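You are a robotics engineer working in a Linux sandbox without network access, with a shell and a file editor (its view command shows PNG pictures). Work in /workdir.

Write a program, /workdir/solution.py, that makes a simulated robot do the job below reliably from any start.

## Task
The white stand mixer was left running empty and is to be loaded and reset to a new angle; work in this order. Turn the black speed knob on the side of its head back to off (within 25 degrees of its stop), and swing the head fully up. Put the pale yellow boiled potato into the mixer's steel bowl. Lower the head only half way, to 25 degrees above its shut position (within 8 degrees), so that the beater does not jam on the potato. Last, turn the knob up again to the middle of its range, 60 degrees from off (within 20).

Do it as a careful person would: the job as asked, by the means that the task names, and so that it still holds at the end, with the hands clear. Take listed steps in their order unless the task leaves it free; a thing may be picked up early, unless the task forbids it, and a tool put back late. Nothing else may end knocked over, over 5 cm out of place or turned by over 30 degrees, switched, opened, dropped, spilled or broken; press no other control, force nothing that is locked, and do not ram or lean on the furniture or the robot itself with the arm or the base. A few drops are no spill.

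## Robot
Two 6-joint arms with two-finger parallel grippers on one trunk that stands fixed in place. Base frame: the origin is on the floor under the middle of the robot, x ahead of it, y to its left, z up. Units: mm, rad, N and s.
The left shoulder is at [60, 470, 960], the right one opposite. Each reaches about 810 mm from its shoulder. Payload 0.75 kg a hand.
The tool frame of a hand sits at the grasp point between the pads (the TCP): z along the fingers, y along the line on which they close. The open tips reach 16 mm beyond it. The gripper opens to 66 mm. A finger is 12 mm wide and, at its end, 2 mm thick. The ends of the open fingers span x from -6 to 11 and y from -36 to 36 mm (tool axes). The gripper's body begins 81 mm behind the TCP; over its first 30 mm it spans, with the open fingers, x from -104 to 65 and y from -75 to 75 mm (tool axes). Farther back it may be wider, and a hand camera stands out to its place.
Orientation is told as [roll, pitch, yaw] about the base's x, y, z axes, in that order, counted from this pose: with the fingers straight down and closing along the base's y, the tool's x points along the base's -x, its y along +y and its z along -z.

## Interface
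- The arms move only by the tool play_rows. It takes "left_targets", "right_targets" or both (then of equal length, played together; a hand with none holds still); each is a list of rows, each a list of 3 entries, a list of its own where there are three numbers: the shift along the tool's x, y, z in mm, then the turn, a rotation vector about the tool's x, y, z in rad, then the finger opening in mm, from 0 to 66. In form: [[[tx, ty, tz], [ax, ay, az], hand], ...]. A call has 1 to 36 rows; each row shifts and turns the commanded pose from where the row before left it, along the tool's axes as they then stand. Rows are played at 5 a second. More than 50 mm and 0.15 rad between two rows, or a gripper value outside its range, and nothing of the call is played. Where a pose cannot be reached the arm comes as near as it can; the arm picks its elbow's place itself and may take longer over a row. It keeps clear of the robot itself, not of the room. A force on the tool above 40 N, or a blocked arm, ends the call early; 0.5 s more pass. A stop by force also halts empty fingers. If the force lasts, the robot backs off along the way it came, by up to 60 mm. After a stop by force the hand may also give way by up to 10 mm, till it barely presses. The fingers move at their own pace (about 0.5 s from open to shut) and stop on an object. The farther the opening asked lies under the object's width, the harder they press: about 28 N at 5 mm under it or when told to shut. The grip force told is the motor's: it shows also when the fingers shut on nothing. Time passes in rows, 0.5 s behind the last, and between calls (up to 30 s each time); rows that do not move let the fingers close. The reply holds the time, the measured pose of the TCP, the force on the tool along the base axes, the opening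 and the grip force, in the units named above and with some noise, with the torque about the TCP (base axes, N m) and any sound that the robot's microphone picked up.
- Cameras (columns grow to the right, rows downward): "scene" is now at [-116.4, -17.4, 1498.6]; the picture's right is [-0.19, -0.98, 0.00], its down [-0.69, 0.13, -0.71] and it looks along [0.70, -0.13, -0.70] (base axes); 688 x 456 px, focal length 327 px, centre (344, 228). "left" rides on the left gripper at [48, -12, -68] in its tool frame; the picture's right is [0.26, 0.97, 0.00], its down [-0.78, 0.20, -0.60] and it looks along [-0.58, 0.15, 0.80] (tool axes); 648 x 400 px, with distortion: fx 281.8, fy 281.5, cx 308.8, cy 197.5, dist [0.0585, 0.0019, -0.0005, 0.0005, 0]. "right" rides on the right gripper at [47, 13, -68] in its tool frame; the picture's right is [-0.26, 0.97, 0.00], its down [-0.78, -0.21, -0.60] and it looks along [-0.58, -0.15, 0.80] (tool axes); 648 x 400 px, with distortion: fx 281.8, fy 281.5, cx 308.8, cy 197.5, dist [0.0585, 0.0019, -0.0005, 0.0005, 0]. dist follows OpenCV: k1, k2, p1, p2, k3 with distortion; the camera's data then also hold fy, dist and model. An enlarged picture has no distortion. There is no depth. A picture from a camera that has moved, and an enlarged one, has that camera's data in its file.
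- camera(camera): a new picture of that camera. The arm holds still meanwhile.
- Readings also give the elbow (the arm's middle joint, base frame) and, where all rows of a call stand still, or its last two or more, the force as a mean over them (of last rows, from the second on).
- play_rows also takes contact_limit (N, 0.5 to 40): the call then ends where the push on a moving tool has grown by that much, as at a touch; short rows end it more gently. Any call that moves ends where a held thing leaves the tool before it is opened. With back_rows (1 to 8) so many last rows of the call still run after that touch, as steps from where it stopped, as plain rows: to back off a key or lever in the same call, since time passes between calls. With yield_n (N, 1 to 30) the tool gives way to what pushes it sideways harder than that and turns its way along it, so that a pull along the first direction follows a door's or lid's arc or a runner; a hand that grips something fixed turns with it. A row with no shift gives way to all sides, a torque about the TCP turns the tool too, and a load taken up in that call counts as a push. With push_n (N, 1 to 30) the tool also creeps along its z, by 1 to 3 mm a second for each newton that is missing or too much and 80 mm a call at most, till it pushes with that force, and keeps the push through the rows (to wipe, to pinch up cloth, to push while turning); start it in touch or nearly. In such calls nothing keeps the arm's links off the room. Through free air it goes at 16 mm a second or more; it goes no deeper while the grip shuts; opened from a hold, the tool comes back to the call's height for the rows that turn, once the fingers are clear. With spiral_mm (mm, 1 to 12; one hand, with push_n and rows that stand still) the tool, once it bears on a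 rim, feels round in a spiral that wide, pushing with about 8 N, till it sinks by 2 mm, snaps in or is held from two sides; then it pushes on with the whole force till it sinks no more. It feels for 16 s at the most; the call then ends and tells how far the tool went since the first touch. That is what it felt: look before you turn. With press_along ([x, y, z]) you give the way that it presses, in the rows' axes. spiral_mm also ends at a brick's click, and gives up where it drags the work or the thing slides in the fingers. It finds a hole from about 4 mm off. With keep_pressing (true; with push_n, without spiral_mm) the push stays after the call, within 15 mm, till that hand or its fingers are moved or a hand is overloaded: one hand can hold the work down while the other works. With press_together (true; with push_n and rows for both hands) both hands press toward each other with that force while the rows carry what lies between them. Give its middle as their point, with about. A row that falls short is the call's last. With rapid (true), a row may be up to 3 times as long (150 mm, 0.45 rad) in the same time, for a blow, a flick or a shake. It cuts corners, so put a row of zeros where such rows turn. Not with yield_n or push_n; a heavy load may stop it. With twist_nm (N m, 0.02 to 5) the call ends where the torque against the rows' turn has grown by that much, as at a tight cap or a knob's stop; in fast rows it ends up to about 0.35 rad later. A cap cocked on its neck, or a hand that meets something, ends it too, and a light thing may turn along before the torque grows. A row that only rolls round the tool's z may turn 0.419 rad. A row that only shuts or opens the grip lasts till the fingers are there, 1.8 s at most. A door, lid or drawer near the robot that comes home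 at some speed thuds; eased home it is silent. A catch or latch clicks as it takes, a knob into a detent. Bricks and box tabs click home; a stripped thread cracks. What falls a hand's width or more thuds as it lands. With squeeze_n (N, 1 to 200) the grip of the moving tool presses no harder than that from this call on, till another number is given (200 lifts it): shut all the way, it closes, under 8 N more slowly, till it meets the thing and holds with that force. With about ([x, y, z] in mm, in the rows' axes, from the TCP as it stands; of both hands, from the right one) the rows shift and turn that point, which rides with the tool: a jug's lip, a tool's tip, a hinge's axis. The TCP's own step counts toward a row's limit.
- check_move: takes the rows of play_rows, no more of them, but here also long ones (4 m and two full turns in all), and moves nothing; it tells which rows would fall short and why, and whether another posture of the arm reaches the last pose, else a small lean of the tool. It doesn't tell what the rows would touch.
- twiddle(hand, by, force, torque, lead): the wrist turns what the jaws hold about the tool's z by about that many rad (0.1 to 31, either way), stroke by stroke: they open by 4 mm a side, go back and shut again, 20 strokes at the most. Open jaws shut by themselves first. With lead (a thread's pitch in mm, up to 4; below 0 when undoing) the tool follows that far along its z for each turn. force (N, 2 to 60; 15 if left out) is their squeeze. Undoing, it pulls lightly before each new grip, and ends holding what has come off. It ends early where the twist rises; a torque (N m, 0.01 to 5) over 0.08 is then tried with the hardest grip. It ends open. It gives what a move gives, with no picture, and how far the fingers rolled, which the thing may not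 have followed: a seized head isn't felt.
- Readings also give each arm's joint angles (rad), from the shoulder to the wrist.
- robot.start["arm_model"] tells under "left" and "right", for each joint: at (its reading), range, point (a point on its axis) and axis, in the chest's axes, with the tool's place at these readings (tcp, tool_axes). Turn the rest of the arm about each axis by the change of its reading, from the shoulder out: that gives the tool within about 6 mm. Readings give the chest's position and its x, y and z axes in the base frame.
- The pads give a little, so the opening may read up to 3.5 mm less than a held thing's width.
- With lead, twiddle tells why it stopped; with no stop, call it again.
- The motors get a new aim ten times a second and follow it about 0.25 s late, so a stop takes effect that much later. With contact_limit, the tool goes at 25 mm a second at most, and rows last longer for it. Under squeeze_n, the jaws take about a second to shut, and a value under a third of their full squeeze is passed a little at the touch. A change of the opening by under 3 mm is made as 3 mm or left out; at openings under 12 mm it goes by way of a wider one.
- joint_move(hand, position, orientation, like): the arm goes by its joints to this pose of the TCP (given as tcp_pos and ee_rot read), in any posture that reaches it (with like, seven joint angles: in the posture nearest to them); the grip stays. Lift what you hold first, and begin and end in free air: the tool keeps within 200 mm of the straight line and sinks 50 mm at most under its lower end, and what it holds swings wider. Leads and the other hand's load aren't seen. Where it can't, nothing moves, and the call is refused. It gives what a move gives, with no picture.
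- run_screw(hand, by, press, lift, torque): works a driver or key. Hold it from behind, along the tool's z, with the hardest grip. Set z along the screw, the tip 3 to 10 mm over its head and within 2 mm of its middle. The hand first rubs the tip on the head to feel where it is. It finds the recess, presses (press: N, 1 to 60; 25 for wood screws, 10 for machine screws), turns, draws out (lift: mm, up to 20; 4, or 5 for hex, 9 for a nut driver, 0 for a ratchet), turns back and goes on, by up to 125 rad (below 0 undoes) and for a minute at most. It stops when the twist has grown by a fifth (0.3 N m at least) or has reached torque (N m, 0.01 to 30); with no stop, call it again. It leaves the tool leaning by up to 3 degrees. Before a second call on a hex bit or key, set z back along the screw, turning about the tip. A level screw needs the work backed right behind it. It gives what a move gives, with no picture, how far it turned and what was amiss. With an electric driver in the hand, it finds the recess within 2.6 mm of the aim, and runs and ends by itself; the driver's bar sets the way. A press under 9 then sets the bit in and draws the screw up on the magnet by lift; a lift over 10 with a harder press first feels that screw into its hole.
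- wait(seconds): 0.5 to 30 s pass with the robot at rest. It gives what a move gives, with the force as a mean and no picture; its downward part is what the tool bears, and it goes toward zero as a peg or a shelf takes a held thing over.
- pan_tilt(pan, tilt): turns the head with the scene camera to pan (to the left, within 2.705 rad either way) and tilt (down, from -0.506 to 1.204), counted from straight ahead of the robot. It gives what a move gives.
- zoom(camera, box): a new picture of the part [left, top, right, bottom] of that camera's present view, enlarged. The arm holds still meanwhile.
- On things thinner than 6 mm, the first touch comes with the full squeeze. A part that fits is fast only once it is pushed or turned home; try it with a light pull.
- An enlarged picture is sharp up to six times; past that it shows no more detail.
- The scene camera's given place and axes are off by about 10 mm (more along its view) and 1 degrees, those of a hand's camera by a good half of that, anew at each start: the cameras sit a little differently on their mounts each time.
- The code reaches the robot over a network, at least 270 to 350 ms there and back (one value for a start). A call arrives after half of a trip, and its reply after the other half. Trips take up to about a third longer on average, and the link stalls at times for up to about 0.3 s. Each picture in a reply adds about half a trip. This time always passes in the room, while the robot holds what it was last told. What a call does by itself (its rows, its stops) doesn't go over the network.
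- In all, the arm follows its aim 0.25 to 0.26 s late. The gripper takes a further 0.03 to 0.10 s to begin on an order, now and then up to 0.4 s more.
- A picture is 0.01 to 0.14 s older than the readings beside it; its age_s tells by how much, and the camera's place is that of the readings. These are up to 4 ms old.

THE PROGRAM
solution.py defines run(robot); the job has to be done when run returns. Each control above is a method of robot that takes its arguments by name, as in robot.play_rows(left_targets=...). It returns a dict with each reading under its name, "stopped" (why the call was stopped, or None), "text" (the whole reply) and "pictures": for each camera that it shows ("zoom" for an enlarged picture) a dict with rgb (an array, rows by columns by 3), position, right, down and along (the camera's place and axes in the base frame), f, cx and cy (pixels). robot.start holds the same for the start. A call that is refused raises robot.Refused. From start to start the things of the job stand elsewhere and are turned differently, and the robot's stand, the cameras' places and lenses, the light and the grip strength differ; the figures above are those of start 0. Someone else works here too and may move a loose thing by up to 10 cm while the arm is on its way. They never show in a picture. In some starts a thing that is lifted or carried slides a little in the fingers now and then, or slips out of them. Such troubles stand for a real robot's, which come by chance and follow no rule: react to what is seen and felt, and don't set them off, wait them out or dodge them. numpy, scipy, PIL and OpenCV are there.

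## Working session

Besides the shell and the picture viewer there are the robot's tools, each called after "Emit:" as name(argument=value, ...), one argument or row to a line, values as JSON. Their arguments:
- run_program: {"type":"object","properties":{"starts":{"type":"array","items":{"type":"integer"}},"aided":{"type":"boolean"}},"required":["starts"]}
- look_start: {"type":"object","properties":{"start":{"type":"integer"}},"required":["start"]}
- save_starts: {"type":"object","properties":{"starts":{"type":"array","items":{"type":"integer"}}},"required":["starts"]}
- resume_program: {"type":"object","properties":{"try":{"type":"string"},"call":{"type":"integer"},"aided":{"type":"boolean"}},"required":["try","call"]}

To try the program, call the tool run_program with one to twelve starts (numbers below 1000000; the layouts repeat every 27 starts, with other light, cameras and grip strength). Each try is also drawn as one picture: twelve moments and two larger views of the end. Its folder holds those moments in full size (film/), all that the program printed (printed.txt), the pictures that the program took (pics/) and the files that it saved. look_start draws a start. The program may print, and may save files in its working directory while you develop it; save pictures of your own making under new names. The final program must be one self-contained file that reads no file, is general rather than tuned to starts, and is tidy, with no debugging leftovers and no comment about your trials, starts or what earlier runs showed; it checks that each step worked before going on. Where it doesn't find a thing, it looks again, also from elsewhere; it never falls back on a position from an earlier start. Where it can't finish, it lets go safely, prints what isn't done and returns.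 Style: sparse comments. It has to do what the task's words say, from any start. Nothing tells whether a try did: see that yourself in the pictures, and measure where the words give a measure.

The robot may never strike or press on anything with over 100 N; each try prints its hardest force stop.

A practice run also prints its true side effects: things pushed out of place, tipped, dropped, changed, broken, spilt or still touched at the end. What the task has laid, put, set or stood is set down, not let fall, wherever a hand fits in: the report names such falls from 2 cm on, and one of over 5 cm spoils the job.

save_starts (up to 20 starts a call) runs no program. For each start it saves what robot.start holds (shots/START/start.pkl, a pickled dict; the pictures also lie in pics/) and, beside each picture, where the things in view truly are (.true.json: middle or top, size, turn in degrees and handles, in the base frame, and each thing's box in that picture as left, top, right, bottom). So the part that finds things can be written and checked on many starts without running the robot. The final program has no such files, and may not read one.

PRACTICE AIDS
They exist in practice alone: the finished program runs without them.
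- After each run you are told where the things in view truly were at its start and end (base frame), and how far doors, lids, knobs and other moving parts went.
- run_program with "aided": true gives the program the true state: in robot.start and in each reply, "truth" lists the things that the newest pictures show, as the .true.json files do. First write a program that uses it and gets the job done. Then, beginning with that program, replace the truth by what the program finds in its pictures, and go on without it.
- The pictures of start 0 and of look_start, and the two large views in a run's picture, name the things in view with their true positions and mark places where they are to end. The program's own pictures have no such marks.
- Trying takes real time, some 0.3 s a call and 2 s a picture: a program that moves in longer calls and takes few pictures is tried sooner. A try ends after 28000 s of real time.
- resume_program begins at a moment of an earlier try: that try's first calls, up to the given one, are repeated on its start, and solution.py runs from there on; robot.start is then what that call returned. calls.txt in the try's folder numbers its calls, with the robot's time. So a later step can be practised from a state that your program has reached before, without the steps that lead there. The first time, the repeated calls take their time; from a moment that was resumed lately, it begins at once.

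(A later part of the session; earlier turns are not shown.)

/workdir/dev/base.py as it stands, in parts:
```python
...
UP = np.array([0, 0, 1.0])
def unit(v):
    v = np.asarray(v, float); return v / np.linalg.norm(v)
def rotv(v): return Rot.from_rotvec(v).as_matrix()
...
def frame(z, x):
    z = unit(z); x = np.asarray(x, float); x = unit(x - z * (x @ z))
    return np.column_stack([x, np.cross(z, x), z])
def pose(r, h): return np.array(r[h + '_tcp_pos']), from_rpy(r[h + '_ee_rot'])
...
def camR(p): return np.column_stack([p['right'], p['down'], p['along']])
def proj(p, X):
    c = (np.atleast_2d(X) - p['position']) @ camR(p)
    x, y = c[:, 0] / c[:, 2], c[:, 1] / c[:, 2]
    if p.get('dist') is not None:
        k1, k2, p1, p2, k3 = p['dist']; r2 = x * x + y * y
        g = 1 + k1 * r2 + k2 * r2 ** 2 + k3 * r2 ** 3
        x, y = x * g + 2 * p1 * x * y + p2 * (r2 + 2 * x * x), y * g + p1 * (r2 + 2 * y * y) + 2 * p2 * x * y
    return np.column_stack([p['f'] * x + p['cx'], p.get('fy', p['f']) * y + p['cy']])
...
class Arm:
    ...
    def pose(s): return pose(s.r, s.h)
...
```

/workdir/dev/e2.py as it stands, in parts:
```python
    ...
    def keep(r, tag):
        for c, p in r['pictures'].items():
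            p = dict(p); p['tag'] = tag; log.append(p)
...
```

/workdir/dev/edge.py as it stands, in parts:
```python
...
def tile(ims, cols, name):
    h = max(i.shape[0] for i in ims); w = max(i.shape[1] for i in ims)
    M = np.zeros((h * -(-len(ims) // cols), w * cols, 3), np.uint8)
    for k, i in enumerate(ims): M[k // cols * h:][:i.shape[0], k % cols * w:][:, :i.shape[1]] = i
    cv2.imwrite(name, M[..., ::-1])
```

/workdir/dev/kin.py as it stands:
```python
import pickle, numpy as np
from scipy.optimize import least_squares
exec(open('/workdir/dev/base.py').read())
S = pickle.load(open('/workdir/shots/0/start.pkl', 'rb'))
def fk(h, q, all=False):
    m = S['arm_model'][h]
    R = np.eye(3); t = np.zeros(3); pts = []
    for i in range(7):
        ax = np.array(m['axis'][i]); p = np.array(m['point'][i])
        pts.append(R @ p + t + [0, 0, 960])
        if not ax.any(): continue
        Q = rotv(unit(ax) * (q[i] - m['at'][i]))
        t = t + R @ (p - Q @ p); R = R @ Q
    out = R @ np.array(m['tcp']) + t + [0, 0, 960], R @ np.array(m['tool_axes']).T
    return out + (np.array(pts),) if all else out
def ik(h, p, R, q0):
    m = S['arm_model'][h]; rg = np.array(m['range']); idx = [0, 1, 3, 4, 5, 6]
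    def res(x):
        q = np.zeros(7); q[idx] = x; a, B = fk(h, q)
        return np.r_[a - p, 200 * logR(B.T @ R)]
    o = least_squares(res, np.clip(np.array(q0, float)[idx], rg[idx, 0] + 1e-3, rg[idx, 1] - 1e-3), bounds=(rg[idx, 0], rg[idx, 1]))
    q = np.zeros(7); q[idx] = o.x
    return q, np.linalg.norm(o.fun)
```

View /workdir/tmp/a.png

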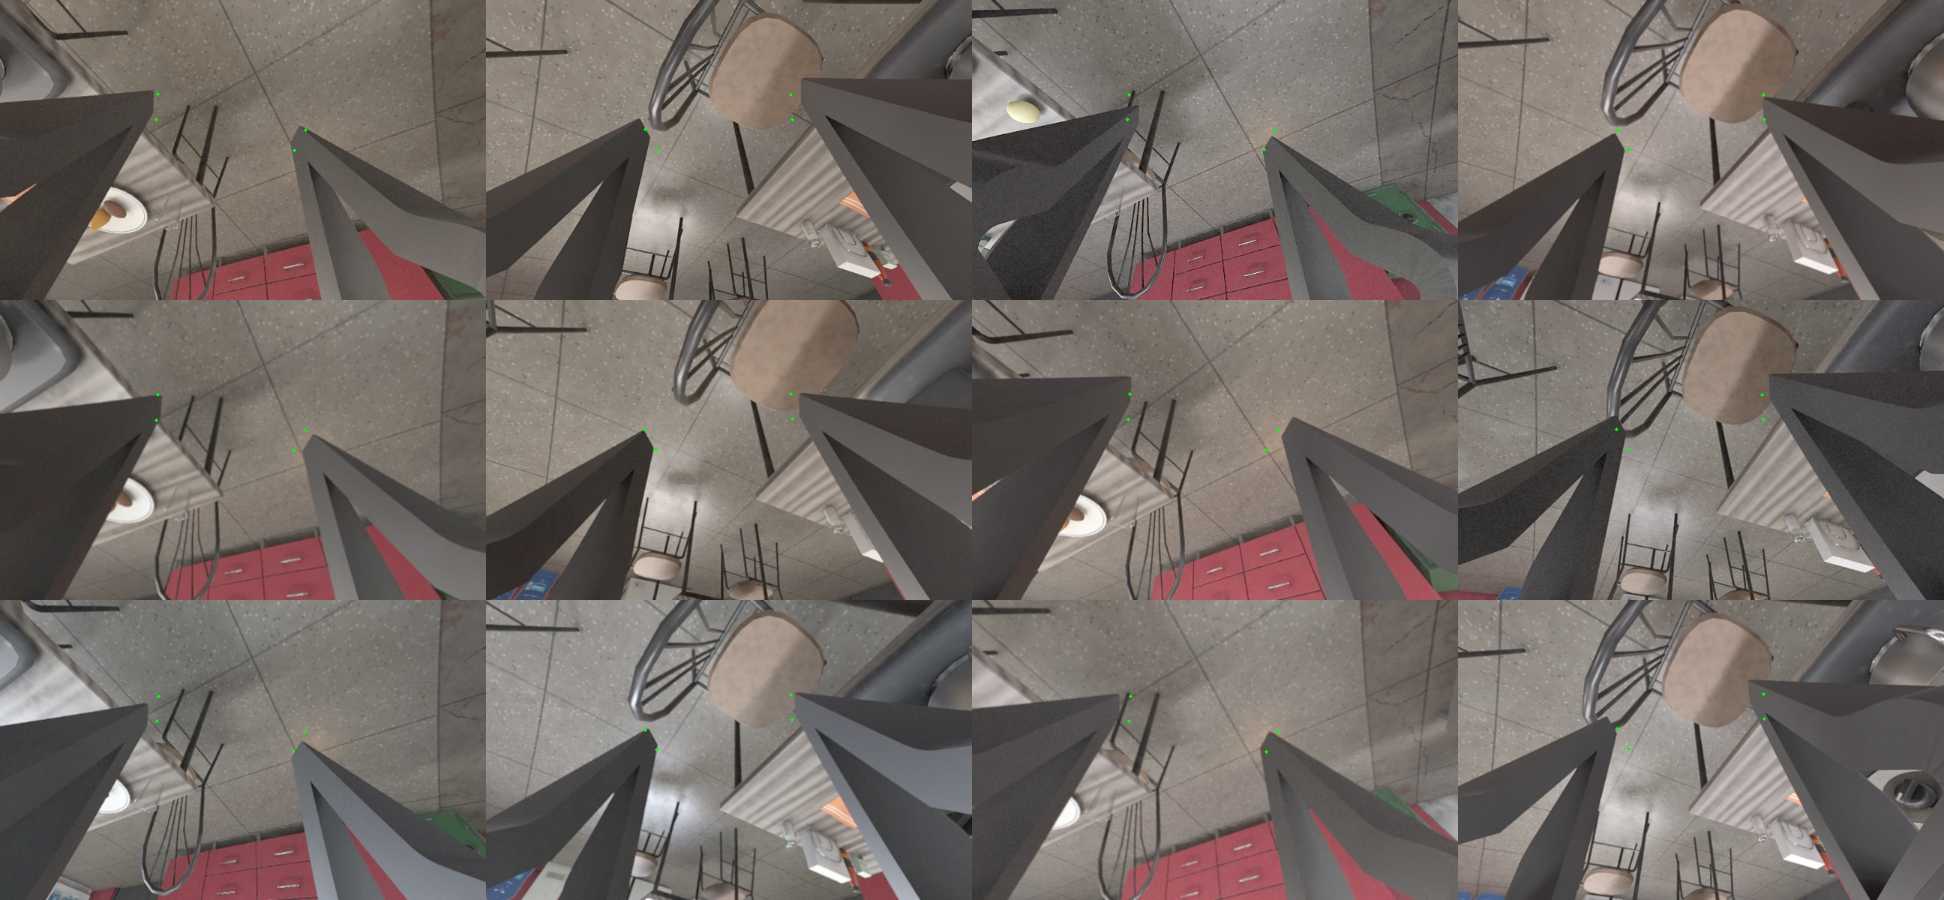

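```bash
cd /workdir; cat > dev/ba3.py <<'EOF'
exec(open('/workdir/dev/kin.py').read()); exec(open('/workdir/dev/edge.py').read())
def rgbimg(p): return cv2.GaussianBlur(np.sqrt(p['rgb'].astype(np.float32) / 255), (0, 0), 1.0)
def seek3(img,u,n,L):
    s=np.arange(-L-1,L+1.1,0.5); t=np.column_stack([-n[:,1],n[:,0]]); V=0
    for o in (-2,0,2):
        q=(u[:,None]+s[None,:,None]*n[:,None]+o*t[:,None]).astype(np.float32)
        V=V+cv2.remap(img,q[...,0],q[...,1],cv2.INTER_LINEAR,borderMode=cv2.BORDER_REPLICATE)/3
    G=np.linalg.norm(V[:,:-2]-V[:,2:],axis=2)/1.7; s=s[1:-1]
    k=(G*np.exp(-0.5*(s/L)**2))[:,1:-1].argmax(1)+1; r=np.arange(len(u))
    return s[k],G[r,k]
P0=dict(t0=-5,t1=5,tz=16,tt=2,i0=-10,o1=10,oy=16)
def curve(P):
    g=type('o',(),P); out=[]
    for s in (1,-1):
        pl=np.array([(g.i0,s*33,-14),(g.t0,s*33,g.tz),(g.t1,s*33,g.tz),(g.t1,s*(33+g.tt),g.tz),(g.o1,s*(33+g.oy),-14)],float)
        for k,m in ((0,24),(1,10),(3,24)):
            u=np.linspace(0.08,0.92,m)[:,None]; out.append(np.c_[pl[k]*(1-u)+pl[k+1]*u,np.tile(unit(pl[k+1]-pl[k]),(m,1))])
    return np.vstack(out)
C=[]
for s in range(40):
    d=pickle.load(open(f'/workdir/shots/{s}/start.pkl','rb'))
    for h in ('left','right'):
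        p=dict(d['pictures'][h]); P,R=pose(d,h); p['position']=R.T@(p['position']-P); p['right'],p['down'],p['along']=(R.T@camR(p)).T; C.append(p)
def cam(p,x):
    q=dict(p); q['position']=p['position']+x[:3]; q['right'],q['down'],q['along']=(rotv(x[3:])@camR(p)).T; return q
def un(q,X):
    u=proj(q,X[:,:3]); t=proj(q,X[:,:3]+0.1*X[:,3:])-u; n=np.column_stack([t[:,1],-t[:,0]]); return u,n/np.linalg.norm(n,axis=1)[:,None]
keys=list(P0); P=np.array([P0[k] for k in keys],float); G=[rgbimg(p) for p in C]
D=np.zeros((len(C),6))
for outer in range(3):
    X=curve(dict(zip(keys,P)))
    for i,p in enumerate(C):
        g=cv2.GaussianBlur(G[i],(0,0),1.5); gx=cv2.Sobel(g,-1,1,0)/8; gy=cv2.Sobel(g,-1,0,1)/8; best=(-1,)
        for dz in range(-10,11,2):
            u,n=un(cam(p,np.r_[p['along']*dz,0,0,0]),X)
            grid=np.mgrid[-12:12.1:0.75,-12:12.1:0.75].reshape(2,-1).T
            T=p['along']*dz+grid[:,:1]*p['right']+grid[:,1:]*p['down']
            U=proj(p,(X[None,:,:3]-T[:,None]).reshape(-1,3)).reshape(len(T),-1,2); U=np.clip(np.round(U).astype(int),0,[647,399])
            v=np.linalg.norm(gx[U[...,1],U[...,0]]*n[:,:1]+gy[U[...,1],U[...,0]]*n[:,1:],axis=2); sc=(v/(v+0.01)).mean(1)
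            if sc.max()>best[0]: best=(sc.max(),T[sc.argmax()])
        D[i]=np.r_[best[1],0,0,0]
    for L in (6,5,4,3,3,2):
        X=curve(dict(zip(keys,P))); nP=len(P); H=np.zeros((nP,nP)); b=np.zeros(nP); keep=[]; med=[]
        for i,p in enumerate(C):
            u,n=un(cam(p,D[i]),X); d,s=seek3(G[i],u,n,L); tgt=u+d[:,None]*n
            f=lambda x:((proj(cam(p,x[nP:]),curve(dict(zip(keys,x[:nP])))[:,:3])-tgt)*n).sum(1)
            x=np.r_[P,D[i]]; r=f(x); J=np.column_stack([(f(x+1e-4*e)-r)/1e-4 for e in np.eye(len(x))]); w=np.minimum(s/0.02,1)**2/(1+(r/(L/3))**2)/4
            A=J.T@(w[:,None]*J); g=J.T@(w*r); pr=1/np.r_[4,4,4,.008,.008,.008]**2
            A[nP:,nP:]+=np.diag(pr); g[nP:]+=pr*D[i]; Ai=np.linalg.inv(A[nP:,nP:])
            H+=A[:nP,:nP]-A[:nP,nP:]@Ai@A[nP:,:nP]; b+=g[:nP]-A[:nP,nP:]@Ai@g[nP:]; keep.append((Ai,A[nP:,:nP],g[nP:])); med.append(np.mean(np.abs(r)<1))
        pp=np.array([1e4 if k=='tz' else 0.05 for k in keys]); H+=np.diag(pp); b+=pp*(P-[P0[k] for k in keys])
        dP=-np.linalg.solve(H,b); P=P+dP
        for i,(Ai,B,g) in enumerate(keep): D[i]-=Ai@(g+B@dP)
    print(dict(zip(keys,np.round(P,2).tolist())),np.round(np.sort(med)[[0,1,2,3,5,10,40,-1]],2)); print(D[0::2].mean(0),D[1::2].mean(0),D.std(0),np.abs(D).max(0))
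X=curve(dict(zip(keys,P))); ims=[]
for i in np.argsort(med)[[0,1,2,3,10,20,40,60]]:
    im=(255*(C[i]['rgb']/255.)**0.6).astype(np.uint8).copy()
    for u in proj(cam(C[i],D[i]),X[:,:3]): cv2.circle(im,(int(round(u[0])),int(round(u[1]))),1,(0,255,0),-1)
    ims.append(im[60:,60:560])
tile(ims,4,'/workdir/tmp/a.png')
EOF
time python3 dev/ba3.py
```

```text
{'t0': -1.3, 't1': 9.64, 'tz': 16.0, 'tt': -2.01, 'i0': -6.74, 'o1': 16.24, 'oy': 9.48} [0.8  0.86 0.87 0.88 0.88 0.91 0.97 1.  ]
[-0.36   0.586  1.053  0.007 -0.    -0.004] [ 0.003 -0.668 -0.729 -0.006 -0.     0.004] [4.015 3.395 5.201 0.007 0.002 0.005] [14.091  9.673 13.756  0.015  0.006  0.014]
{'t0': -1.26, 't1': 9.71, 'tz': 16.0, 'tt': -2.16, 'i0': -6.69, 'o1': 16.33, 'oy': 9.3} [0.86 0.89 0.9  0.9  0.91 0.92 0.97 1.  ]
[-0.352  0.639  1.131  0.007 -0.    -0.003] [-0.01  -0.738 -0.582 -0.006 -0.     0.004] [4.006 3.334 5.082 0.007 0.002 0.005] [14.111  9.696 10.118  0.015  0.006  0.014]
{'t0': -1.23, 't1': 9.75, 'tz': 16.0, 'tt': -2.2, 'i0': -6.66, 'o1': 16.36, 'oy': 9.3} [0.85 0.9  0.91 0.91 0.91 0.92 0.97 1.  ]
[-0.328  0.64   1.13   0.007 -0.    -0.003] [-0.037 -0.817 -0.396 -0.006  0.     0.003] [4.027 3.354 5.121 0.007 0.002 0.005] [14.124  9.671 10.147  0.015  0.006  0.014]
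real	0m39.402s
user	1m9.197s
sys	0m4.592s
```

View /workdir/tmp/a.png

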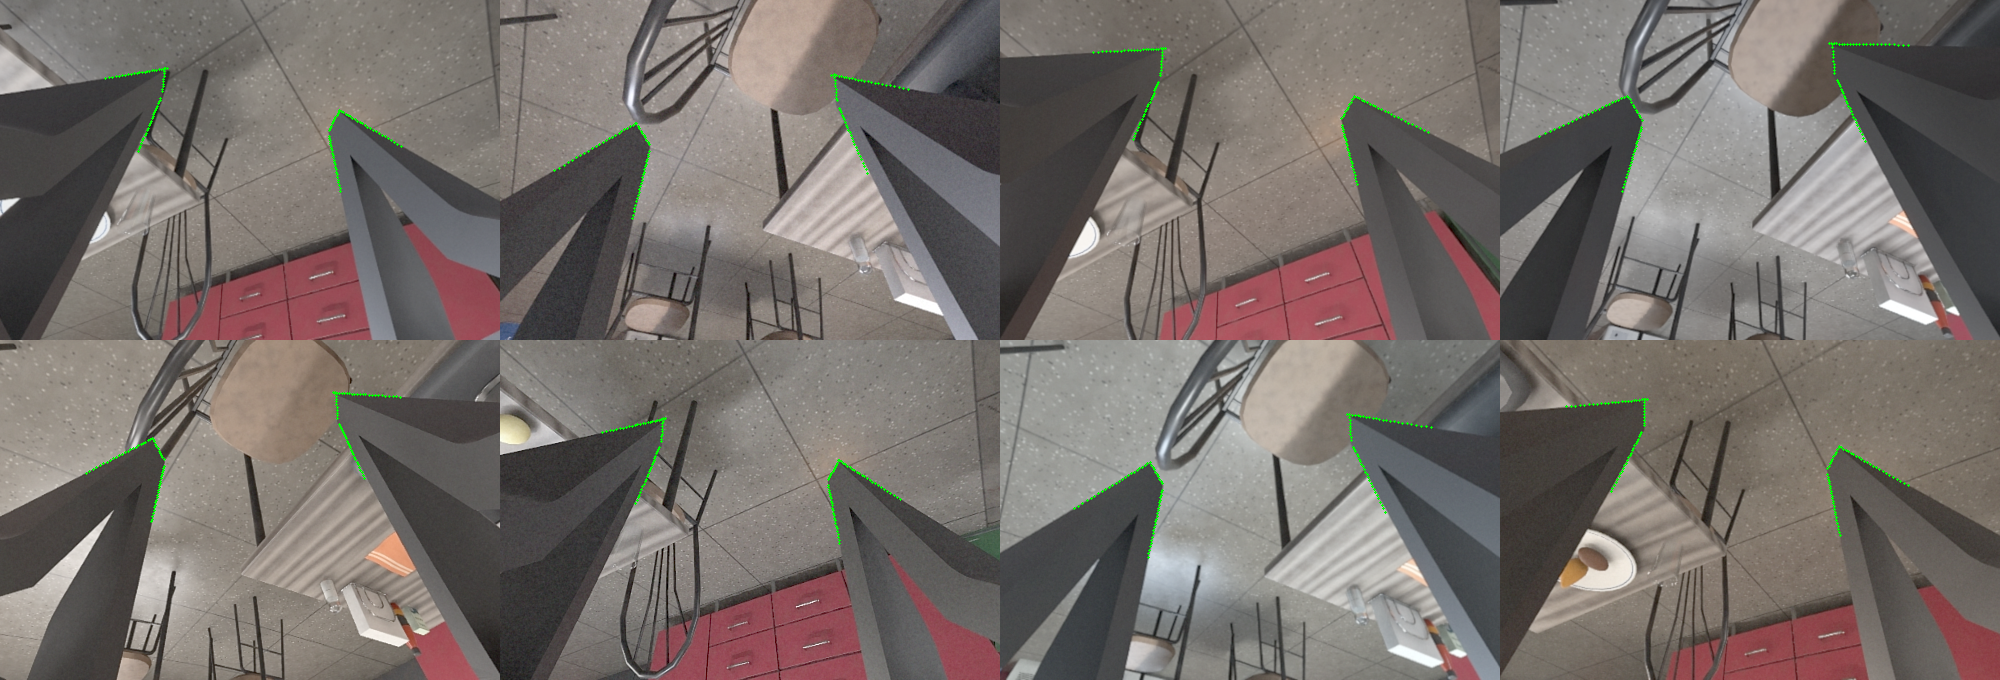

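```bash
cd /workdir; python3 - <<'EOF'
s=open('/workdir/dev/ba3.py').read()
s=s.replace("P0=dict(t0=-5,t1=5,tz=16,tt=2,i0=-10,o1=10,oy=16)","P0=dict(t0=-1,y0=33,z0=16,t1=9.7,y1=33,z1=16,i0=-7,yi=33,o1=16,oy=43)")
s=s.replace("[(g.i0,s*33,-14),(g.t0,s*33,g.tz),(g.t1,s*33,g.tz),(g.t1,s*(33+g.tt),g.tz),(g.o1,s*(33+g.oy),-14)]","[(g.i0,s*g.yi,-14),(g.t0,s*g.y0,g.z0),(g.t1,s*g.y1,g.z1),(g.o1,s*g.oy,-14)]").replace("(3,24)","(2,24)").replace("range(3):","range(2):")
open('/workdir/dev/ba3.py','w').write(s)
EOF
python3 dev/ba3.py
```

```text
{'t0': 4.7, 'y0': 28.86, 'z0': 5.61, 't1': 13.33, 'y1': 29.35, 'z1': 6.65, 'i0': -2.42, 'yi': 30.87, 'o1': 17.34, 'oy': 38.79} [0.86 0.89 0.94 0.94 0.95 0.97 1.   1.  ]
[-0.305  1.498  1.004  0.    -0.    -0.002] [-0.001 -1.563 -0.539 -0.     0.     0.002] [3.751 3.375 4.588 0.003 0.001 0.005] [13.151  9.842  9.645  0.008  0.003  0.013]
{'t0': 4.69, 'y0': 28.87, 'z0': 5.61, 't1': 13.33, 'y1': 29.36, 'z1': 6.65, 'i0': -2.4, 'yi': 30.86, 'o1': 17.35, 'oy': 38.78} [0.88 0.91 0.94 0.95 0.96 0.97 1.   1.  ]
[-0.304  1.495  1.005  0.    -0.    -0.002] [-0.001 -1.565 -0.541 -0.     0.     0.002] [3.752 3.375 4.586 0.003 0.001 0.005] [13.148  9.834  9.674  0.008  0.004  0.013]
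```

```bash
cd /workdir; sed -i "s/1e4 if k=='tz' else 0.05/1e5 if k in ('y0','y1') else 0.05/" dev/ba3.py; python3 dev/ba3.py; sed -i "s/1e5 if k in ('y0','y1') else 0.05/1e5 if k in ('z0',) else 0.05/" dev/ba3.py; python3 dev/ba3.py
```

```text
{'t0': -1.21, 'y0': 33.0, 'z0': 15.7, 't1': 9.29, 'y1': 33.0, 'z1': 15.69, 'i0': -10.93, 'yi': 35.48, 'o1': 15.09, 'oy': 46.44} [0.93 0.95 0.96 0.96 0.96 0.97 1.   1.  ]
[-0.109  0.074  0.903  0.001 -0.    -0.001] [ 0.218 -0.129 -0.948 -0.001  0.     0.002] [4.222 3.381 5.17  0.003 0.002 0.005] [15.048  9.494 10.628  0.008  0.005  0.013]
{'t0': -1.21, 'y0': 33.0, 'z0': 15.7, 't1': 9.29, 'y1': 33.0, 'z1': 15.7, 'i0': -10.94, 'yi': 35.48, 'o1': 15.09, 'oy': 46.46} [0.91 0.91 0.91 0.94 0.96 0.97 1.   1.  ]
[-0.107  0.075  0.905  0.001 -0.    -0.001] [ 0.217 -0.13  -0.951 -0.001  0.     0.002] [4.224 3.382 5.17  0.003 0.002 0.005] [15.058  9.471 10.633  0.008  0.005  0.013]
{'t0': -0.83, 'y0': 32.76, 'z0': 16.0, 't1': 9.09, 'y1': 33.23, 'z1': 16.86, 'i0': -11.31, 'yi': 35.61, 'o1': 15.3, 'oy': 46.6} [0.91 0.93 0.93 0.96 0.97 0.97 0.99 1.  ]
[-0.11   0.089  1.646  0.001 -0.    -0.001] [ 0.219 -0.148 -0.217 -0.001  0.     0.002] [4.213 3.375 5.166 0.003 0.002 0.005] [15.007  9.49  10.     0.008  0.006  0.013]
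{'t0': -0.83, 'y0': 32.76, 'z0': 16.0, 't1': 9.09, 'y1': 33.23, 'z1': 16.86, 'i0': -11.32, 'yi': 35.61, 'o1': 15.3, 'oy': 46.6} [0.94 0.94 0.95 0.95 0.96 0.97 1.   1.  ]
[-0.113  0.093  1.649  0.001  0.    -0.001] [ 0.222 -0.145 -0.221 -0.001  0.     0.002] [4.211 3.376 5.161 0.003 0.002 0.005] [15.018  9.479 10.002  0.008  0.006  0.013]
```

```bash
cd /workdir; cat > dev/ik1.py <<'EOF'
exec(open('/workdir/dev/kin.py').read())
a=unit([1,1,0]);f=np.array([-a[1],a[0],0]);RM=np.column_stack([f,-a,UP])
H=lambda d: RM@rotv([0,-np.radians(d),0])
for piv in ([626,-216,992.],[590,-110,992.],[661,-180,992.]):
  piv=np.array(piv); print('pivot',piv)
  for yaw in (0,20,35):
    for sx in (1,-1):
      for flip in (0,):
        q=np.array([0.5,0,0,2,0,-0.5,sx*1.5]); out=[]
        for d in (0,12,25,37,50):
            y=np.radians(yaw); R=H(d)@frame([-np.sin(y),-np.cos(y),0],[sx,0,0]); p=piv+H(d)@[300,28,56]
            q,e=ik('right',p,R,q); out.append((np.round(q[[0,1,3,4,5,6]],1).tolist(),round(e)))
        print(yaw,sx,out[0],out[2],out[4])
  for d,k in ((0,60),(0,0),(25,0),(25,60)):
    R=H(d)@rotv([0,-np.radians(k),0])@frame([0,-1,0],[0,0,-1]); print('knob',d,k,ik('right',piv+H(d)@[50,90,56],R,[0.3,0.2,0,2,-.7,-.8,1]))
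EOF
python3 dev/ik1.py
```

```text
pivot [ 626. -216.  992.]
0 1 ([1.0, 0.2, 2.0, 0.3, -0.7, 1.3], 0) ([0.9, 0.0, 1.8, 0.3, -0.3, 1.8], 0) ([0.6, -0.0, 1.6, -0.6, -0.1, 3.1], 19)
0 -1 ([1.0, 0.2, 2.0, 0.3, -0.7, -1.8], 0) ([0.9, 0.0, 1.8, 0.3, -0.3, -1.4], 0) ([0.6, -0.0, 1.6, -1.5, -0.2, 0.8], 0)
20 1 ([1.2, 0.3, 1.9, 1.0, -0.9, 0.8], 0) ([1.0, 0.1, 1.7, 1.5, -0.6, 0.5], 0) ([0.7, 0.0, 1.4, 2.8, -0.5, -0.4], 0)
20 -1 ([1.2, 0.3, 1.9, 1.0, -0.9, -2.3], 0) ([1.0, 0.1, 1.7, 1.5, -0.6, -2.6], 0) ([0.8, 0.0, 1.5, 2.3, -0.4, -3.1], 24)
35 1 ([1.2, 0.4, 1.7, 1.3, -1.2, 0.6], 0) ([1.1, 0.2, 1.5, 1.8, -0.9, 0.3], 0) ([0.8, 0.2, 1.1, 2.6, -0.9, -0.3], 0)
35 -1 ([1.2, 0.4, 1.7, 1.3, -1.2, -2.5], 0) ([1.1, 0.2, 1.5, 1.8, -0.9, -2.9], 0) ([0.9, 0.1, 1.3, 2.3, -0.8, -3.1], 33)
knob 0 60 (array([ 0.254,  0.174,  0.   ,  2.114, -0.731, -0.863,  1.574]), np.float64(1.0090026076774272e-13))
knob 0 0 (array([ 0.254,  0.173,  0.   ,  2.114, -0.731, -0.863,  0.526]), np.float64(3.6513962037035446e-13))
knob 25 0 (array([ 0.184,  0.18 ,  0.   ,  2.037, -0.852, -0.851,  1.08 ]), np.float64(2.9914090697467675e-13))
knob 25 60 (array([ 0.184,  0.18 ,  0.   ,  2.037, -0.852, -0.852,  2.127]), np.float64(2.541599357058173e-13))
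pivot [ 590. -110.  992.]
0 1 ([1.2, 0.4, 1.7, 0.7, -0.7, 1.0], 0) ([1.1, 0.2, 1.6, 1.0, -0.4, 1.1], 0) ([0.9, 0.1, 1.4, 2.0, -0.1, 0.5], 0)
0 -1 ([1.2, 0.4, 1.7, 0.7, -0.7, -2.2], 0) ([1.1, 0.2, 1.6, 1.0, -0.4, -2.1], 0) ([0.9, 0.1, 1.4, 2.0, -0.1, -2.7], 0)
20 1 ([1.3, 0.6, 1.5, 1.2, -1.0, 0.6], 0) ([1.2, 0.3, 1.3, 1.7, -0.7, 0.4], 0) ([1.0, 0.2, 1.1, 2.5, -0.6, -0.0], 0)
20 -1 ([1.3, 0.6, 1.5, 1.2, -1.0, -2.6], 0) ([1.2, 0.3, 1.3, 1.7, -0.7, -2.8], 0) ([1.0, 0.2, 1.1, 2.3, -0.6, -3.1], 9)
35 1 ([1.4, 0.7, 1.2, 1.4, -1.2, 0.4], 0) ([1.3, 0.5, 1.0, 1.9, -1.1, 0.1], 0) ([1.0, 0.5, 0.6, 2.5, -1.1, -0.2], 0)
35 -1 ([1.4, 0.7, 1.2, 1.4, -1.2, -2.8], 0) ([1.3, 0.5, 1.0, 1.9, -1.1, -3.0], 0) ([1.0, 0.3, 0.9, 2.3, -1.0, -3.1], 25)
knob 0 60 (array([ 0.581,  0.2  ,  0.   ,  2.074, -0.311, -0.727,  1.282]), np.float64(7.518056760280563e-13))
knob 0 0 (array([ 0.581,  0.2  ,  0.   ,  2.074, -0.31 , -0.727,  0.234]), np.float64(1.7229288570045256e-13))
knob 25 0 (array([ 0.503,  0.185,  0.   ,  2.029, -0.452, -0.694,  0.792]), np.float64(6.99593245794964e-13))
knob 25 60 (array([ 0.503,  0.185,  0.   ,  2.029, -0.452, -0.695,  1.84 ]), np.float64(6.79095210758432e-11))
pivot [ 661. -180.  992.]
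0 1 ([1.0, 0.4, 1.8, 0.3, -0.6, 1.3], 0) ([0.9, 0.2, 1.6, 0.3, -0.3, 1.7], 0) ([0.7, 0.2, 1.4, -0.6, -0.1, 3.1], 20)
0 -1 ([1.0, 0.4, 1.8, 0.3, -0.6, -1.8], 0) ([0.9, 0.2, 1.6, 0.3, -0.3, -1.4], 0) ([0.6, 0.2, 1.4, -1.8, -0.2, 1.1], 0)
20 1 ([1.1, 0.4, 1.7, 1.0, -0.9, 0.8], 0) ([1.0, 0.2, 1.5, 1.6, -0.5, 0.4], 0) ([0.7, 0.2, 1.1, 2.8, -0.5, -0.4], 0)
20 -1 ([1.1, 0.4, 1.7, 1.0, -0.9, -2.4], 0) ([1.0, 0.2, 1.5, 1.6, -0.5, -2.7], 0) ([0.8, 0.2, 1.3, 2.3, -0.4, -3.1], 28)
35 1 ([1.2, 0.6, 1.5, 1.3, -1.1, 0.5], 0) ([1.1, 0.3, 1.2, 1.9, -0.9, 0.2], 0) ([0.8, 0.4, 0.7, 2.7, -1.0, -0.3], 0)
35 -1 ([1.2, 0.6, 1.5, 1.3, -1.1, -2.6], 0) ([1.1, 0.3, 1.2, 1.9, -0.9, -3.0], 0) ([0.9, 0.3, 1.1, 2.3, -0.8, -3.1], 40)
knob 0 60 (array([ 0.322,  0.288,  0.   ,  1.937, -0.688, -0.781,  1.575]), np.float64(2.399515078902297e-13))
knob 0 0 (array([ 0.322,  0.288,  0.   ,  1.937, -0.688, -0.781,  0.527]), np.float64(3.0367514880336647e-13))
knob 25 0 (array([ 0.258,  0.294,  0.   ,  1.863, -0.813, -0.767,  1.085]), np.float64(2.5624202504595647e-13))
knob 25 60 (array([ 0.258,  0.294,  0.   ,  1.863, -0.813, -0.768,  2.132]), np.float64(2.6906600937425713e-13))
```

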